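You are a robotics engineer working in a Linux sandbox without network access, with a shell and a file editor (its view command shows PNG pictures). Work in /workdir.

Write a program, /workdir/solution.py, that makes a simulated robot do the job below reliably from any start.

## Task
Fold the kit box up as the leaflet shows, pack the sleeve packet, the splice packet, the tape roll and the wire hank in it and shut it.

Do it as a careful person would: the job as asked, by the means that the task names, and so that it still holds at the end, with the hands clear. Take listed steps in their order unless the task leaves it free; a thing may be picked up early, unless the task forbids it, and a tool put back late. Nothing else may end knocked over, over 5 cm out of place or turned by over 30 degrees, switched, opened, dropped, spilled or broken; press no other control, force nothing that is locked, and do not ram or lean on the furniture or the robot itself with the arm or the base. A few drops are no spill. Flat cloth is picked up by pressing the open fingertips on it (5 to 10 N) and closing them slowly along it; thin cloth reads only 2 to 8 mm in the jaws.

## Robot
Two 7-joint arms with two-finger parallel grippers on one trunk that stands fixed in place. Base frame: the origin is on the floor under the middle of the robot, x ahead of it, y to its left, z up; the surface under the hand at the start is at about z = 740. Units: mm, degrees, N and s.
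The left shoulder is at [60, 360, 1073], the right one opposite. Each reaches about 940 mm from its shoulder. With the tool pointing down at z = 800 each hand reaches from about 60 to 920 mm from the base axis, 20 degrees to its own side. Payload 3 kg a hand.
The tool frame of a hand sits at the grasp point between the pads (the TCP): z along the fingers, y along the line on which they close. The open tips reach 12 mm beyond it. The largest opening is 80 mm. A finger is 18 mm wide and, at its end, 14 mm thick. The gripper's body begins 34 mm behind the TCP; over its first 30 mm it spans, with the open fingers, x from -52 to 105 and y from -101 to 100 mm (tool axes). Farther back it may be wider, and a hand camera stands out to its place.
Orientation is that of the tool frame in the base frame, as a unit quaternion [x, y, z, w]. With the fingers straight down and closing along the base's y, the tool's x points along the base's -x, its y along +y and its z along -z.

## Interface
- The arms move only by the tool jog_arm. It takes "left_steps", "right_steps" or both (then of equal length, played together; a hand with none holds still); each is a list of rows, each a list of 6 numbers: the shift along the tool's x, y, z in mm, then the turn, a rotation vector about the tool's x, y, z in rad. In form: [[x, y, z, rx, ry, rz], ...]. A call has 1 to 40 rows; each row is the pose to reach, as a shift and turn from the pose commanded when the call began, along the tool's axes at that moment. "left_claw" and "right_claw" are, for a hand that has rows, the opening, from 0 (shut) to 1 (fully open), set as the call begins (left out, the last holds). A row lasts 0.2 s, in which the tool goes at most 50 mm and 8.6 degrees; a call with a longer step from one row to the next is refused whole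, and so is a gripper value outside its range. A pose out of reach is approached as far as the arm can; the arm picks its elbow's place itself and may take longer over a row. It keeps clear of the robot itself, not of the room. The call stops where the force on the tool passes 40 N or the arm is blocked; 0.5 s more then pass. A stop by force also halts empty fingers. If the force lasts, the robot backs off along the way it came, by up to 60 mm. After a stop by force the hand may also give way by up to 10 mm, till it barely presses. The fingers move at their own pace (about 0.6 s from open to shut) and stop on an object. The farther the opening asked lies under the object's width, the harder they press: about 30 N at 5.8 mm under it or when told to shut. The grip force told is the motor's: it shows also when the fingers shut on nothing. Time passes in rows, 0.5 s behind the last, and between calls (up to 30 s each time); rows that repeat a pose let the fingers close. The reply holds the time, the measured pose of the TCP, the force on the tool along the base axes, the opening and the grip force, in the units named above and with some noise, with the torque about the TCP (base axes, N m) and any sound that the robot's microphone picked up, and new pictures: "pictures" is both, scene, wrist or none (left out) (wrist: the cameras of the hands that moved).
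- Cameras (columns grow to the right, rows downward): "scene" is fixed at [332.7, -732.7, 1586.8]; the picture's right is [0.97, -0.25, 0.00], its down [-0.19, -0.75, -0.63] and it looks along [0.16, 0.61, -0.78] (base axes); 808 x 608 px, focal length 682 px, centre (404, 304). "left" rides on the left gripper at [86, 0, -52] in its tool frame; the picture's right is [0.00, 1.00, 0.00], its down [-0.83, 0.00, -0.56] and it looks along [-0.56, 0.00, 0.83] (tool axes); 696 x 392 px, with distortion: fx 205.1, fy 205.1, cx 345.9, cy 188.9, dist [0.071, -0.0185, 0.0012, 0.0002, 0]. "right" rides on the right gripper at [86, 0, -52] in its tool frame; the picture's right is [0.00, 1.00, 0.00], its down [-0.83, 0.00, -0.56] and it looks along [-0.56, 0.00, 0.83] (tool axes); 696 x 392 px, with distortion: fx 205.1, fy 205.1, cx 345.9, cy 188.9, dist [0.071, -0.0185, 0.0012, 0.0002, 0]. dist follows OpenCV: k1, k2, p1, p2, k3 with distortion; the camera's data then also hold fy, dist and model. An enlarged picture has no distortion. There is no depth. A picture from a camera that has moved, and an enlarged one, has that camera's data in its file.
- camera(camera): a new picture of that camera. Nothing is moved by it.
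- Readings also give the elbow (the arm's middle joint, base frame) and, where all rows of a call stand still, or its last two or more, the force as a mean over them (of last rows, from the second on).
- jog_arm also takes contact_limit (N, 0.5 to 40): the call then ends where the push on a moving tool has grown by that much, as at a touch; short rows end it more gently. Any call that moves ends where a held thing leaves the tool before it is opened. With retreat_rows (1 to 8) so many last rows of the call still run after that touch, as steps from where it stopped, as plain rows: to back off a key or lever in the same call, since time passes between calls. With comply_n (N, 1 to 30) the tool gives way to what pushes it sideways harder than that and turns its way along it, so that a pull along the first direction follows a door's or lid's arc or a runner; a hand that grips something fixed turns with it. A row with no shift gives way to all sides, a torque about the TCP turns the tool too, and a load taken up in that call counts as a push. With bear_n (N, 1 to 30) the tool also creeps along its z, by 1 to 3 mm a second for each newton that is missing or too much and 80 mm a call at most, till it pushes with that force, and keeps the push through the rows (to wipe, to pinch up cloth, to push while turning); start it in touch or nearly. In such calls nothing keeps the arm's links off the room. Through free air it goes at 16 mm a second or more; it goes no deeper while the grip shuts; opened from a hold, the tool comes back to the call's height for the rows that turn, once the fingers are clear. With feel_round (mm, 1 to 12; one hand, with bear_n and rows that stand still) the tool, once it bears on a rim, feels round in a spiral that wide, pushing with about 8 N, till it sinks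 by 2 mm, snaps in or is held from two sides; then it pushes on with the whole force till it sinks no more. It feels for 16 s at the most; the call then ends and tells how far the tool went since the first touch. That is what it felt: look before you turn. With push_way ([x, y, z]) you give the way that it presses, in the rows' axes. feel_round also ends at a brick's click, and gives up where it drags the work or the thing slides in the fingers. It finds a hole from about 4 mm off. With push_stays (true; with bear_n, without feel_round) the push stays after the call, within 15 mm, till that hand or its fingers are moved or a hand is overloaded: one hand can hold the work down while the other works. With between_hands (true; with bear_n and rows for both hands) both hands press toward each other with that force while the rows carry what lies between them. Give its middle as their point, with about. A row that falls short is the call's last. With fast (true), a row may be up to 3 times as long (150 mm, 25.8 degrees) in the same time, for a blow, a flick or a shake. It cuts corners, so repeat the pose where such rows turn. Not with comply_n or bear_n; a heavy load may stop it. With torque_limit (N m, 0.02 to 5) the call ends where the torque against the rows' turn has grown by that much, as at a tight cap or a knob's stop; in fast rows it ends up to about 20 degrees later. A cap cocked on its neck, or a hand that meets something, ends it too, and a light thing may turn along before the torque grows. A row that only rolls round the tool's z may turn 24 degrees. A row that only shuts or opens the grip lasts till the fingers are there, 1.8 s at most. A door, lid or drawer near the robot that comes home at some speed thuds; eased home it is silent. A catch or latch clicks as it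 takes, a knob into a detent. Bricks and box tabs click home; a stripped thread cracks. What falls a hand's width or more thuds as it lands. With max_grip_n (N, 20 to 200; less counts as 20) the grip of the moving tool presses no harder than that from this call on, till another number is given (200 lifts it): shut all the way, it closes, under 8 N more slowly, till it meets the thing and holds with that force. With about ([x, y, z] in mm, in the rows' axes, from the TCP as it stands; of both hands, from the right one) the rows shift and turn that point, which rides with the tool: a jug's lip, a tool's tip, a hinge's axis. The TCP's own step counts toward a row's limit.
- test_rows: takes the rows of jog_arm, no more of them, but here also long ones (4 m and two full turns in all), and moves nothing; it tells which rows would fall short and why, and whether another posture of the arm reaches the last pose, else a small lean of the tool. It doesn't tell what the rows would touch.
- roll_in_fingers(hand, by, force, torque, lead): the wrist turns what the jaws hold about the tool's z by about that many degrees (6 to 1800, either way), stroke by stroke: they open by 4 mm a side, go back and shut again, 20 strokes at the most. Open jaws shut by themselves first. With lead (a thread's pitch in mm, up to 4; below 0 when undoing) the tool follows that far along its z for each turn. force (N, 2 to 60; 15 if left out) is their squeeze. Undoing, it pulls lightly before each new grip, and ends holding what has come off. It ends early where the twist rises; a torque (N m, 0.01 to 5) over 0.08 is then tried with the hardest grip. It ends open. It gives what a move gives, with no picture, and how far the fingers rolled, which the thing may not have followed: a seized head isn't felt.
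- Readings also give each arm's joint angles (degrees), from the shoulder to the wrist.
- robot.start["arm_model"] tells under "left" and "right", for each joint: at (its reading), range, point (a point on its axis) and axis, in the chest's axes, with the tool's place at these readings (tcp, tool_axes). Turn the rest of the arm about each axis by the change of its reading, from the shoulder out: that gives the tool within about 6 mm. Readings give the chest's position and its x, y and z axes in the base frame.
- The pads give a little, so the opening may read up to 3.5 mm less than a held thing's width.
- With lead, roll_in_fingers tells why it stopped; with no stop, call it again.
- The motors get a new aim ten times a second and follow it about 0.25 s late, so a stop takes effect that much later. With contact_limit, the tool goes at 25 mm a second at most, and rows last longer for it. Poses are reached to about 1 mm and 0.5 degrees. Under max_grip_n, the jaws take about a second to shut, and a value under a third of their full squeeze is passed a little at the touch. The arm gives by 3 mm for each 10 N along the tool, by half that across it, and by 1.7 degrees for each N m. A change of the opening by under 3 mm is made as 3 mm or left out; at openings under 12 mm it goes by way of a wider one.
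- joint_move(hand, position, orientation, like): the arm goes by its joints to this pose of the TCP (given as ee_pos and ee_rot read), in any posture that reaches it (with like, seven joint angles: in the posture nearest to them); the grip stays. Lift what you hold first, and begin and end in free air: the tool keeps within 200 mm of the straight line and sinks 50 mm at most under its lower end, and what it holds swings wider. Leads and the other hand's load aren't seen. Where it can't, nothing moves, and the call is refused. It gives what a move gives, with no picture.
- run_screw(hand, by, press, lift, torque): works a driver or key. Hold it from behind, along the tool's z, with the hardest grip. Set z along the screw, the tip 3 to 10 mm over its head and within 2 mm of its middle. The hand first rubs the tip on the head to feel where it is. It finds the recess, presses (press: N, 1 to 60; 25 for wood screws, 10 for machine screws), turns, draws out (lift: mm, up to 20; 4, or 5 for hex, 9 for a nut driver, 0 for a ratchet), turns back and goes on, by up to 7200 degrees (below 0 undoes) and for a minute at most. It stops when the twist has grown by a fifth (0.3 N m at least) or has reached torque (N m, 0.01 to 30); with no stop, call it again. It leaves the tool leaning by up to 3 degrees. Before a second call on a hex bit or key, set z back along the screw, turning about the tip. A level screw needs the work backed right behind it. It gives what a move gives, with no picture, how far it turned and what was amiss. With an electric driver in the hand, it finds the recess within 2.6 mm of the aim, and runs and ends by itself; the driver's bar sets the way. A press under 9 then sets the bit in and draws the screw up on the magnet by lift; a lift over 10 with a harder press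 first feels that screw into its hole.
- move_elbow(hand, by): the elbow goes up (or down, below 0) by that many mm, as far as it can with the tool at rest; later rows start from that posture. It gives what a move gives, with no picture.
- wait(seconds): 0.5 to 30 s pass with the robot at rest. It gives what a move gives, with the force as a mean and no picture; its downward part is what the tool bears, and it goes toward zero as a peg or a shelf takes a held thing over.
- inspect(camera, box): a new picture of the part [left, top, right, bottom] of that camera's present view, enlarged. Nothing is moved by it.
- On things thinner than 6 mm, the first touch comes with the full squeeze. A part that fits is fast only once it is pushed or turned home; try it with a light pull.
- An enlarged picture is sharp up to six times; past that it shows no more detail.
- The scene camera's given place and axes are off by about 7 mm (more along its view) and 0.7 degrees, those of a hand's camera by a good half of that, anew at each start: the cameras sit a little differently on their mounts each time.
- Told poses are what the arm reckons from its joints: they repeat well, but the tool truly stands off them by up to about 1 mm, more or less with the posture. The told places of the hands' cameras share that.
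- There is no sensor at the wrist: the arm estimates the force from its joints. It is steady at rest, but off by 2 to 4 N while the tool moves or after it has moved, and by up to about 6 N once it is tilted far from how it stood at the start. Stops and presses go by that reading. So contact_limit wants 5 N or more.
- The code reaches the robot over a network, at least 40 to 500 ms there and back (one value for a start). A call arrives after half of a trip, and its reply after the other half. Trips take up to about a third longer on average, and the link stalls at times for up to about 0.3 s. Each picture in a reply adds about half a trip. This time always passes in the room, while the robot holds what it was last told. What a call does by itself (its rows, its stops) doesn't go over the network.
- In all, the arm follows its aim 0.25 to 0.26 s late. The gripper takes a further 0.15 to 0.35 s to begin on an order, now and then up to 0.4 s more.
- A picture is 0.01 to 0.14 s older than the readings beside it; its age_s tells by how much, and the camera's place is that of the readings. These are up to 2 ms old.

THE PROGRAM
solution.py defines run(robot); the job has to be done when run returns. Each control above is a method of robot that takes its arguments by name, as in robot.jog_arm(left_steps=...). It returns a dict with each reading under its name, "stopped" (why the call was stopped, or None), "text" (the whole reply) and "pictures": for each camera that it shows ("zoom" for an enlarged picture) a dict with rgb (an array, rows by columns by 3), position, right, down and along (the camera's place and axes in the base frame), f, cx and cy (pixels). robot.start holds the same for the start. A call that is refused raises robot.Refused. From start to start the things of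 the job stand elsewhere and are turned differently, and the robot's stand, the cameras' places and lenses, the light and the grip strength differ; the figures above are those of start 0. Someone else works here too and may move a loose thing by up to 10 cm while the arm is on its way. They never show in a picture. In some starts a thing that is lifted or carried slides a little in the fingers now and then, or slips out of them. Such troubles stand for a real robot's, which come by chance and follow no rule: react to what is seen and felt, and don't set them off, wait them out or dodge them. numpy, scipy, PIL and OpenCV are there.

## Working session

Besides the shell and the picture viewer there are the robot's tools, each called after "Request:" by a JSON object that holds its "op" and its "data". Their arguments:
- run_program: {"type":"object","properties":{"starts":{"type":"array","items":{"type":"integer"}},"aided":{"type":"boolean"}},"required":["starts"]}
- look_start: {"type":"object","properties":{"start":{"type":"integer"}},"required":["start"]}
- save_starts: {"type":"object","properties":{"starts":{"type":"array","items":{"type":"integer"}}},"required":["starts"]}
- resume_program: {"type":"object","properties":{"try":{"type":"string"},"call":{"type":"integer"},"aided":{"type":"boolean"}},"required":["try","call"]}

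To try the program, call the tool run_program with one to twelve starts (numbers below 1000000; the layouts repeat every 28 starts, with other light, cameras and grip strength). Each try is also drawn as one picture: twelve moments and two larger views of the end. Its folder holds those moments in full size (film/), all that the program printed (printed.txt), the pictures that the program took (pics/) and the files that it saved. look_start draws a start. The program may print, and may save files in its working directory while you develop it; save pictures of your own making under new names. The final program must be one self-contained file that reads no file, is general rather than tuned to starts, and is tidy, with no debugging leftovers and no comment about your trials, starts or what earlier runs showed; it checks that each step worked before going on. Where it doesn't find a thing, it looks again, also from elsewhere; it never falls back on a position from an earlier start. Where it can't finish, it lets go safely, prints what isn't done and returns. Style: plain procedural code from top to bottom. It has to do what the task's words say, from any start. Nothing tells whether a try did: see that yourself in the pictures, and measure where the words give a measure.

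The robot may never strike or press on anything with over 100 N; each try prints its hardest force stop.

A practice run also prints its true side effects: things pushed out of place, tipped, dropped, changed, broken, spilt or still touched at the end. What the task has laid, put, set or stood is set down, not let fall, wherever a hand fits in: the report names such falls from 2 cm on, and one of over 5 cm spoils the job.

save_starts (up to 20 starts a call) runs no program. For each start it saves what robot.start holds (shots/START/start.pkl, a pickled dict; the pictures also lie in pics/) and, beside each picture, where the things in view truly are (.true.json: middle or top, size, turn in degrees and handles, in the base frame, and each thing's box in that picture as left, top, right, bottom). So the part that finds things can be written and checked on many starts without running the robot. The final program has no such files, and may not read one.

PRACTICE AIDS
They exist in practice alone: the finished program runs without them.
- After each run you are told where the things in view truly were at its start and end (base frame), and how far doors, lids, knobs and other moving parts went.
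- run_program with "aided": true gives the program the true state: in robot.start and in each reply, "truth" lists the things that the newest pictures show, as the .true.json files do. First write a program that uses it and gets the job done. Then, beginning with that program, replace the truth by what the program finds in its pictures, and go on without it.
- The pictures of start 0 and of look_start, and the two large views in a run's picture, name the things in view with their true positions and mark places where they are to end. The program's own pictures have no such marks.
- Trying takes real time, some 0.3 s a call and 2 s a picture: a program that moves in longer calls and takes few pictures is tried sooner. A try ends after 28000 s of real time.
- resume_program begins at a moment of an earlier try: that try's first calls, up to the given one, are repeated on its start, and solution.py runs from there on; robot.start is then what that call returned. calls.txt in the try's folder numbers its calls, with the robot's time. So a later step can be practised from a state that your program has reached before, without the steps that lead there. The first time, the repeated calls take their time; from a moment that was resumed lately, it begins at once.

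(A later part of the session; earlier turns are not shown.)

```bash
cd /workdir && ls runs | tail -20
```

```text
071_start123
071_start127
071_start136
071_start146
071_start154
072_start123
073_start123
074_start184
074_start185
074_start186
074_start187
074_start189
074_start191
075_start184
076_start169
076_start186
076_start191
076_start193
076_start194
076_start195
```

```bash
cd /workdir && cat src/00_base.py src/30_tray.py
```

```text
"""Fold the kit box as the leaflet shows, pack the four things in it and shut it.

Most poses are given in the box frame: the origin lies on the table under the middle of the box's
floor, X points away from the robot, Y toward the lid and Z up. Where the lid lies to the robot's
right, that frame is a mirror image and the two hands swap their parts. Units: mm, degrees, N, s.
"""
import contextlib
import itertools
import re

import cv2
import numpy as np
from scipy.optimize import least_squares
from scipy.spatial.transform import Rotation

TABLE = 740.0
TABLE_LENGTH = 1250
SIDES = ('left', 'right')
OUTWARD = {'left': 1, 'right': -1}
FRONT, BACK = 'front', 'back'            # the hand at the front wall and the hand at the lid
END = {FRONT: -1, BACK: 1}
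NEAR, FAR = -1, 1
DOWN = np.diag([-1.0, 1.0, -1.0])        # fingers down, closing along y
AXES = dict(zip('xyz', np.eye(3)))
TIP = (0, 0, 12)
FINGER = 14.5

state = {}


# ---------------------------------------------------------------- frames and poses

def rot(axis, degrees):
    return cv2.Rodrigues(AXES[axis] * np.radians(float(degrees)))[0]


def cos_sin(degrees):
    return np.cos(np.radians(degrees)), np.sin(np.radians(degrees))


def wrap(degrees, period=360):
    return (degrees + period / 2) % period - period / 2


def yaw_of(turn):
    return np.degrees(np.arctan2(-turn[0, 1], turn[1, 1]))


def side_of(hand):
    if hand in SIDES:
        return hand
    return 'left' if END[hand] * state['mirror'] > 0 else 'right'


def box_frame():
    x, y, yaw = state['model']['place']
    return np.array([x, y, TABLE]), rot('z', yaw) * [1, state['mirror'], 1]


def at(point, turn, offset=TIP):
    """The TCP's pose that puts a point of the tool on a point of the box frame."""
    origin, axes = box_frame()
    return origin + axes @ (np.array(point, float) - turn @ offset), axes @ turn * [1, state['mirror'], 1]


def across(hand, lean=0):
    """Fingers closing along X, the camera toward the hand's own end, leaning that way."""
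    return rot('x', -END[hand] * lean) @ rot('z', -END[hand] * 90) @ DOWN


def along(lean=0):
    """Fingers closing along Y, the hand leaning toward the lid's end."""
    return rot('x', -lean) @ DOWN


def raised(pose, by):
    return pose[0] + [0, 0, by], pose[1]


# ---------------------------------------------------------------- moving and feeling

def reading(hand, name):
    return np.array(state['reply'][f'{side_of(hand)}_{name}'], float)


def aim(hand):
    return state['aim'][side_of(hand)]


def sync(*hands):
    """Go on from where the hands are measured to be, which takes out the arms' standing error."""
    for hand in hands:
        state['aim'][side_of(hand)] = reading(hand, 'ee_pos'), Rotation.from_quat(reading(hand, 'ee_rot')).as_matrix()


def force(hand):
    return box_frame()[1].T @ reading(hand, 'wrist_force')


def where(hand, offset=TIP):
    """Where a point of the tool is measured to be, in the box frame."""
    origin, axes = box_frame()
    turn = Rotation.from_quat(reading(hand, 'ee_rot')).as_matrix() * [1, state['mirror'], 1]
    return axes.T @ (reading(hand, 'ee_pos') + turn @ offset - origin)


def row(start, pose):
    return np.r_[start[1].T @ (pose[0] - start[0]), Rotation.from_matrix(start[1].T @ pose[1]).as_rotvec()]


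def in_rows(paths, mm, deg):
    """Cut the hands' paths into equally many short steps."""
    poses = {side: [aim(side)] for side in paths}
    for i in range(max(map(len, paths.values()))):
        legs = {side: row(poses[side][-1], path[min(i, len(path) - 1)]) for side, path in paths.items()}
        need = max(max(np.linalg.norm(leg[:3]) / mm, np.degrees(np.linalg.norm(leg[3:])) / deg) for leg in legs.values())
        count = max(1, int(np.ceil(need - 1e-6)))
        for side, leg in legs.items():
            place, turn = poses[side][-1]
            for share in np.arange(1, count + 1) / count:
                poses[side].append((place + turn @ leg[:3] * share, turn @ Rotation.from_rotvec(leg[3:] * share).as_matrix()))
    return {side: path[1:] for side, path in poses.items()}


def move(paths, mm=40, deg=8, jaws=None, **options):
    """Take the hands through their poses. Tells whether a touch that was asked for ended the move."""
    todo = in_rows({side_of(hand): path for hand, path in paths.items()}, mm, deg)
    options.update({side_of(hand) + '_claw': float(width) / 80 for hand, width in (jaws or {}).items()})
    harmless = ['left the tool'] + [side + ' hand' for side in SIDES if side not in todo]
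    stops = 0
    while any(todo.values()):
        steps = {side + '_steps': [row(aim(side), pose).tolist() for pose in path[:40]] for side, path in todo.items()}
        reply = state['reply'] = state['robot'].jog_arm(**steps, **options)
        state['clicks'] += ' '.join(re.findall(r'heard:.*', reply['text'])).count('click')
        stopped = reply['stopped']
        if stopped:
            done = int((re.findall(r'row (\d+)', stopped) or [40])[0])
            rest = {side: todo[side][min(done, len(todo[side])) - 1:] if side in todo else [aim(side)] for side in SIDES}
            sync(*SIDES)
            stops += 1
            if stops < 4 and any(words in stopped for words in harmless):
                # A stop slackens both arms, so one that holds the box down leans on it again.
                todo = in_rows(rest, mm, deg)
                continue
            if 'contact_limit' in options:
                return True
            raise RuntimeError('a move was stopped: ' + stopped)
        for side, path in todo.items():
            state['aim'][side] = last = path[:40][-1]
            if any(key.startswith(side) and 'out of reach' in key for key in reply):
                sync(side)
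                if np.linalg.norm(aim(side)[0] - last[0]) > 20:
                    raise RuntimeError(f'the {side} arm does not reach its pose')
        todo = {side: path[40:] for side, path in todo.items()}
        if any(todo.values()):
            todo = in_rows(todo, mm, deg)
    return False


def still(hand, rows=2):
    return [aim(hand)] * rows


def lift(*hands, by=80, mm=40):
    move({hand: [raised(aim(hand), by)] for hand in hands}, mm=mm)


def wait(seconds):
    state['reply'] = state['robot'].wait(seconds=seconds)


def press(hand, x, y, turn, newtons, top=3):
    """Set the fingertips on the card and lean on it."""
    z = top + 9 * abs(turn[2, 0])
    sync(hand)
    move({hand: [at((x, y, z + 3.5), turn)] * 2}, mm=15)
    sync(hand)
    zero = force(hand)[2]
    z -= 0.2 * newtons
    for _ in range(5):
        move({hand: [at((x, y, z), turn)]}, mm=1)
        missing = newtons - (force(hand)[2] - zero)
        if missing < 2.5:
            return
        z -= min(4, 0.35 * missing)
    raise RuntimeError('the fingers found nothing to hold down')


def hold_down(hand, x, y, newtons, lean=14, jaws=80, top=3):
    move({hand: [at((x, y, top + 67), across(hand, lean))]}, jaws={hand: jaws})
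    press(hand, x, y, across(hand, lean), newtons, top)


def ease_off(hand):
    lift(hand, by=15, mm=5)
    lift(hand)


def pinch(hand, least, most, newtons=200):
    """Shut the jaws and make sure that they hold something of the right thickness."""
    move({hand: still(hand, 1)}, jaws={hand: 0}, max_grip_n=newtons)
    check_hold(hand, least, most)


def check_hold(hand, least, most):
    if not least < reading(hand, 'gripper_width') < most:
        raise RuntimeError(f'the {side_of(hand)} jaws do not hold what they should')


# ---------------------------------------------------------------- the side walls

def pad(hand, s):
    """The lower edge of the pad on side s of a wide open hand that closes along X."""
    return 0, 40 * s * END[hand], 12


def carry_edge(hand, offset, way, newtons, poses):
    """Push against the card's edge just so hard that friction takes it up through the poses.

    Gives how far the finger has sunk past the last one."""
    def lean_on(point, turn, push, slack, tries, mm):
        for _ in range(tries):
            move({hand: [at(point + push * way, turn, offset)]}, mm=mm, deg=1.5)
            missing = newtons + (force(hand) - zero) @ way
            push += np.clip(0.7 * missing, -2, 4)
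            if missing < slack:
                return push
        raise RuntimeError('the edge slipped off the finger')

    way = np.array(way, float)
    point, turn = poses[0]
    move({hand: [at(point - 7 * way + [0, 0, z], turn, offset) for z in (50, 6, 6)]}, mm=20)
    sync(hand)
    zero = force(hand)
    lower = np.zeros(3)
    for _ in range(3):
        # The card is thin, so a finger that has ridden up on the way is set again.
        move({hand: [at(point - 5 * way, turn, offset)]}, mm=1.5)
        push = lean_on(point - lower, turn, 3.0, 1.5, 7, 2)
        excess = where(hand, offset)[2] - point[2]
        if excess < 1.1:
            break
        lower[2] += excess - 0.6
    for index, (point, turn) in enumerate(poses[1:]):
        push = lean_on(point, turn, push, 3, 4, 6 if index else 2)
    return (where(hand, offset) - point) @ way


def lever(s, again):
    """Start a side's crease: one hand pins that side while the other lifts the opposite edge."""
    lifter, pinner, apart, start, top = (BACK, FRONT, 48, 0, 30) if s == NEAR else (FRONT, BACK, 95, 2.5, 32)
    turn, offset, y = rot('y', -2.4 * s) @ across(lifter), pad(lifter, -s), 15 + END[lifter] * apart / 2
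    move({lifter: [at((-s * 152, y, 50), turn, offset)], pinner: [at((s * 126, 30 - y, 50), across(pinner, 18))]}, jaws={lifter: 80, pinner: 0})
    press(pinner, s * 126, 30 - y, across(pinner, 18), 22)

    def edge(degrees, radius, drop=0):
        c, n = cos_sin(degrees)
        return np.array([s * (91.5 - radius * c), y, 0.2 + 236 * n - drop])

    carry_edge(lifter, offset, (s, 0, 0), 7 + again,
               [(edge(start + degrees, 236.5 - degrees ** 2 / 220, 236 * cos_sin(start)[1]), turn) for degrees in (0, 1.5, 5, 10, 16, 23, top)])
    down = [edge(degrees, 229) for degrees in (24, 17, 10)] + [(-s * 158, y, 38), (-s * 158, y, 90)]
    move({lifter: [at(point, turn, offset) for point in down]}, mm=10)
    ease_off(pinner)


def wall_point(s, y, degrees, lean, push=0):
    """Where a pad that leans outward must have its lower edge to hold a side wall at this angle."""
    (c, n), (lean_c, lean_n) = cos_sin(degrees), cos_sin(lean)
    if degrees < 90 - lean:
        x, z = 53.5 * c + 1.5 * n, 1.5 + 53.5 * n - 1.5 * c
        below = min(4 + max(0, degrees - 35) / 4, 12, (z - FINGER * lean_n) / lean_c)
        x, z = x - lean_n * below - push, z - lean_c * below
    else:
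        x, z = 41.5 * c + (1.5 - push) * n, 1.5 + 41.5 * n - (1.5 - push) * c
    return np.array([s * (91.5 + x), y, z])


def wall_path(s, y, lean, angles, push=0):
    return [at(wall_point(s, y, degrees, lean, push), rot('y', lean * s) @ across(FRONT), pad(FRONT, s)) for degrees in angles]


def lift_side(s, again):
    """Stand a side wall up by its edge while the other hand holds the floor down."""
    if fold(('side', s)) < 3 and fold(('side', -s)) < 20:
        lever(s, again)
        look()
    turn, offset, y = rot('y', 7 * s) @ across(FRONT), pad(FRONT, s), -42
    move({FRONT: [at((s * 152, y - 30, 70), turn, offset)], BACK: [at((-14 * s, 45, 70), across(BACK, 14))]})
    hold_down(BACK, -14 * s, 45, 22)
    sunk = carry_edge(FRONT, offset, (-s, 0, 0), 10 + again,
                      [(wall_point(s, y, degrees, 7) - [0, 0, 0.7 * (again > 0)], turn) for degrees in (6, 11, 17, 24, 32, 42)])
    move({FRONT: wall_path(s, y, 7, (52, 62, 72, 82, 90), min(sunk, 10) + 2)}, mm=6)
    move({FRONT: wall_path(s, y, 7, (80, 65, 50, 40)) + wall_path(s, y, 7, [40], -12) + [at((s * 148, y, 75), turn, offset)]}, mm=12)
    ease_off(BACK)


def bend_side(s, again):
    """Bend a side wall far past upright and hold it there, so that it springs back to about upright."""
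    turn, offset, y = rot('y', 15 * s) @ across(FRONT), pad(FRONT, s), 55
    hold_down(BACK, 0, 175, 22)
    move({FRONT: [at((s * 145, y, 85), turn, offset)] + wall_path(s, y, 15, [40], -10)}, mm=25)
    move({FRONT: wall_path(s, y, 15, (45, 58, 72, 85, 98, 110, 120, 130, 142 - 2.5 * s + 4 * again), 2)}, mm=6)
    wait(10)
    move({FRONT: wall_path(s, y, 15, (125, 110, 95, 80, 65, 55))}, mm=10)
    move({FRONT: wall_path(s, y, 15, [55], -8) + [at((s * 130, y, 80), turn, offset)]}, mm=15)
    ease_off(BACK)


def raise_sides():
    spread_elbows()
    for action, least, order in ((lever, 4, (NEAR, FAR)), (lift_side, 32, (NEAR, FAR)), (bend_side, 82, (FAR, NEAR))):
        for s in order:
            fold_until(('side', s), least, action)


# ---------------------------------------------------------------- the ears

def twist_ear(s, e, again):
    """Pinch an ear and turn it far past square about its crease."""
    hand, holder = (FRONT, BACK) if e == END[FRONT] else (BACK, FRONT)
    start, top = np.clip(fold(('ear', s, e)), 0, 90), 150 - 2 * s + 3 * again
    flip = 180 if (hand, s) == (BACK, NEAR) else 0

    def pose(degrees, z=34):
        c, n = cos_sin(degrees)
        return at((s * (92.5 - 45 * n), e * (93.2 + 45 * c), z), rot('z', s * e * (degrees - 90) + flip) @ DOWN)

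    hold_down(holder, 0, -e * 175, 18)
    move({hand: [pose(max(start, 20), 110), pose(start, 80)]}, jaws={hand: 50})
    move({hand: [pose(start)]}, mm=12)
    pinch(hand, 0.8, 6, 20)
    move({hand: [pose(degrees) for degrees in np.linspace(start, top, 11)]}, deg=8)
    wait(6)
    move({hand: [pose(degrees) for degrees in (135, 120, 105, 90)]})
    move({hand: still(hand, 4) + [pose(90, 80)]}, mm=15, jaws={hand: 30})
    ease_off(holder)


def turn_ears_in():
    for e in END.values():
        for s in (FAR, NEAR):
            fold_until(('ear', s, e), 81, twist_ear)


# ---------------------------------------------------------------- the front wall

def leading(opening):
    """The lower edge of the pad on the lid's side, of a hand that closes along Y."""
    return 0, opening / 2, 12


def knuckle(opening):
    """The lower edge of that finger's back."""
    return leading(opening + 2 * FINGER)


def trailing(opening):
    return 0, -opening / 2, 12


def strip_point(degrees, radius):
    """A point under the strip of front wall and inner wall, were it to stay straight."""
    c, n = cos_sin(degrees)
    return np.array([0, -96.6 - radius * c - 1.5 * n, 0.2 + radius * n - min(degrees / 20, 1) * 1.5 * c])


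def strip_path(opening, *steps):
    return [at(strip_point(degrees, radius), along(-lean), knuckle(opening)) for degrees, radius, lean in steps]


def lift_front():
    """Bend the strip up by its edge, so far that a finger fits under it afterwards.

    Near the trunk a quick lean makes the tool dip, so the hand leans slowly at the strip."""
    hold_down(BACK, 0, 175, 21)
    move({FRONT: [at((0, -216, 70), DOWN, knuckle(0))]}, jaws={FRONT: 0})
    sunk = carry_edge(FRONT, knuckle(0), (0, 1, 0), 5.5, [(strip_point(degrees, radius), along(-lean)) for degrees, radius, lean
                                                          in ((0, 112, 0), (3, 112, 3), (9, 112, 11), (17, 111, 21))])
    move({FRONT: strip_path(0, (28, 108.5 - sunk, 33), (40, 108 - sunk, 35), (50, 107 - sunk, 28), (60, 106 - sunk, 20))}, mm=6, deg=1.5)
    move({FRONT: strip_path(0, (45, 110, 25), (30, 112, 22), (17, 116, 15), (8, 118, 10), (8, 140, 8), (40, 180, 0))}, mm=12, deg=3)
    ease_off(BACK)


def press_wall_top(y, turn, offset, newtons):
    """With the front wall between the open jaws, press on its top with the palm."""
    for z in (6, 3, 1, -0.5, -2, -3.5):
        if force(FRONT)[2] < newtons:
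            move({FRONT: [at((0, y, z), turn, offset)] * 2}, mm=1.5)


def strip_is_hooked():
    return fold('wall top') + fold('inner wall') > 50


def strip_lies_flat():
    shift, turn = panel_frames()['inner wall']
    return (shift + turn @ [0, -208.5, 0])[2] - TABLE < 22 and not strip_is_hooked()


def roll_front():
    """Stand the front wall up and lay the inner wall over the ears, ending with the wall between the jaws."""
    if strip_is_hooked():
        behind = [(-150, 90, 45), (-145, 38, 45), (-122, 42, 42), (-110, 47, 35), (-100, 50, 25)]
        move({FRONT: [at((0, -150, 130), along(-30), trailing(50))]}, jaws={FRONT: 50})
        move({FRONT: [at((0, y, z), along(-lean), trailing(50)) for y, z, lean in behind]}, mm=8, deg=1.5)
    else:
        move({FRONT: strip_path(50, (40, 180, 0), (20, 140, 8))}, mm=25, jaws={FRONT: 50})
        move({FRONT: strip_path(50, (8, 130, 8), (8, 113, 8), (14, 106, 15), (25, 100, 26), (38, 98, 33), (50, 98, 35), (60, 98, 35),
                                (70, 98, 30), (80, 98, 25), (90, 97, 20))}, mm=8, deg=1.5)
        move({FRONT: [at(rot('x', -degrees) @ [0, -1.5, radius] + [0, -96.6, 54.5], along(-lean), knuckle(50))
                      for degrees, radius, lean in ((22, 45, 15), (45, 46, 10), (60, 48, 10), (75, 52, 10))]}, mm=6, deg=1.5)
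    move({FRONT: [at((0, -99, 53), along(-10), trailing(50))]}, mm=3)
    for z, lean, opening in ((50, 8, 46), (46, 4, 43), (38, 4, 43), (27, 4, 37), (18, 0, 33)):
        move({FRONT: [at((0, -97.5 - 0.06 * z, z), along(-lean), trailing(opening))] * 2}, mm=2.5, deg=2, jaws={FRONT: opening})
        if force(FRONT)[2] > (18 if z > 40 else 27):
            raise RuntimeError('the inner wall is caught on the ears')
    # Unless the wall's top is creased flat, it would spring up and draw the tabs out again.
    press_wall_top(-100, along(6), trailing(33), 28)
    wait(6)
    move({FRONT: [at((0, -99, 17), DOWN, trailing(33))]}, mm=4, deg=2)


def squeeze_front():
    """Shut the jaws on front wall and inner wall until the two lie together."""
    for opening in (26, 19):
        move({FRONT: [at((0, -98.5, 16), DOWN, trailing(opening))] * 2}, mm=4, jaws={FRONT: opening})
    for _ in range(4):
        move({FRONT: [at((0, -93, 17.8), along(8))]}, deg=2, jaws={FRONT: reading(FRONT, 'gripper_width') + 10})
        pinch(FRONT, 5, 40)
        if reading(FRONT, 'gripper_width') < 14:
            return
    check_hold(FRONT, 5, 22)


def snap_tabs():
    """Draw the inner wall against the front wall, then press on their top until the tabs click home."""
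    def pull(*steps):
        return {FRONT: [at((0, y, z), along(3), leading(24)) for y, z in steps]}

    for y in (-101, -103, -105):
        move(pull((y, 17), (y, 17), (y, 17)), mm=3, jaws={FRONT: 24})
        move(pull((y, 7), (y + 11, 7)), mm=2)
        press_wall_top(y + 11, along(3), leading(24), 22)
        move(pull((y + 11, 17)), mm=6)
        if state['clicks'] > 1:
            break
    move({FRONT: [at((0, -93, z), along(3)) for z in (17, 17, 17, 75)]}, mm=10, jaws={FRONT: 60})


def straddle_front():
    move({FRONT: [at((0, -93.3, z), DOWN) for z in (90, 70)]}, mm=25, jaws={FRONT: 40})
    move({FRONT: [at((0, -93.3, 34), DOWN)]}, mm=9)


def grip_tray():
    """Pinch the double front wall."""
    straddle_front()
    pinch(FRONT, 6, 11.5)


def fold_front():
    hold_down(BACK, 0, 175, 21)
    roll_front()
    # Shutting jaws may jerk the box, which is not to happen under a pressing finger.
    lift(BACK, by=15, mm=5)
    squeeze_front()
    press(BACK, 0, 175, across(BACK, 14), 21)
    snap_tabs()
    ease_off(BACK)


def lock_front():
    for _ in range(10):
        state['clicks'] = 0
        attempt(lift_front if strip_lies_flat() else fold_front)
        look({'front wall': range(90, -1, -15), 'wall top': (82, 55, 25, 10, 0), 'inner wall': (98, 40, 15, 0)},
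             {('side', NEAR): [87], ('side', FAR): [87]})
        if state['clicks'] and fold('front wall') > 80 and attempt(grip_tray):
            expect({'front wall': 90, 'wall top': 82, 'inner wall': 98})
            for s in (NEAR, FAR):
                expect({('side', s): 89.5, ('ear', s, END[FRONT]): 90})
            return
    raise RuntimeError('the front wall does not stay locked')
```

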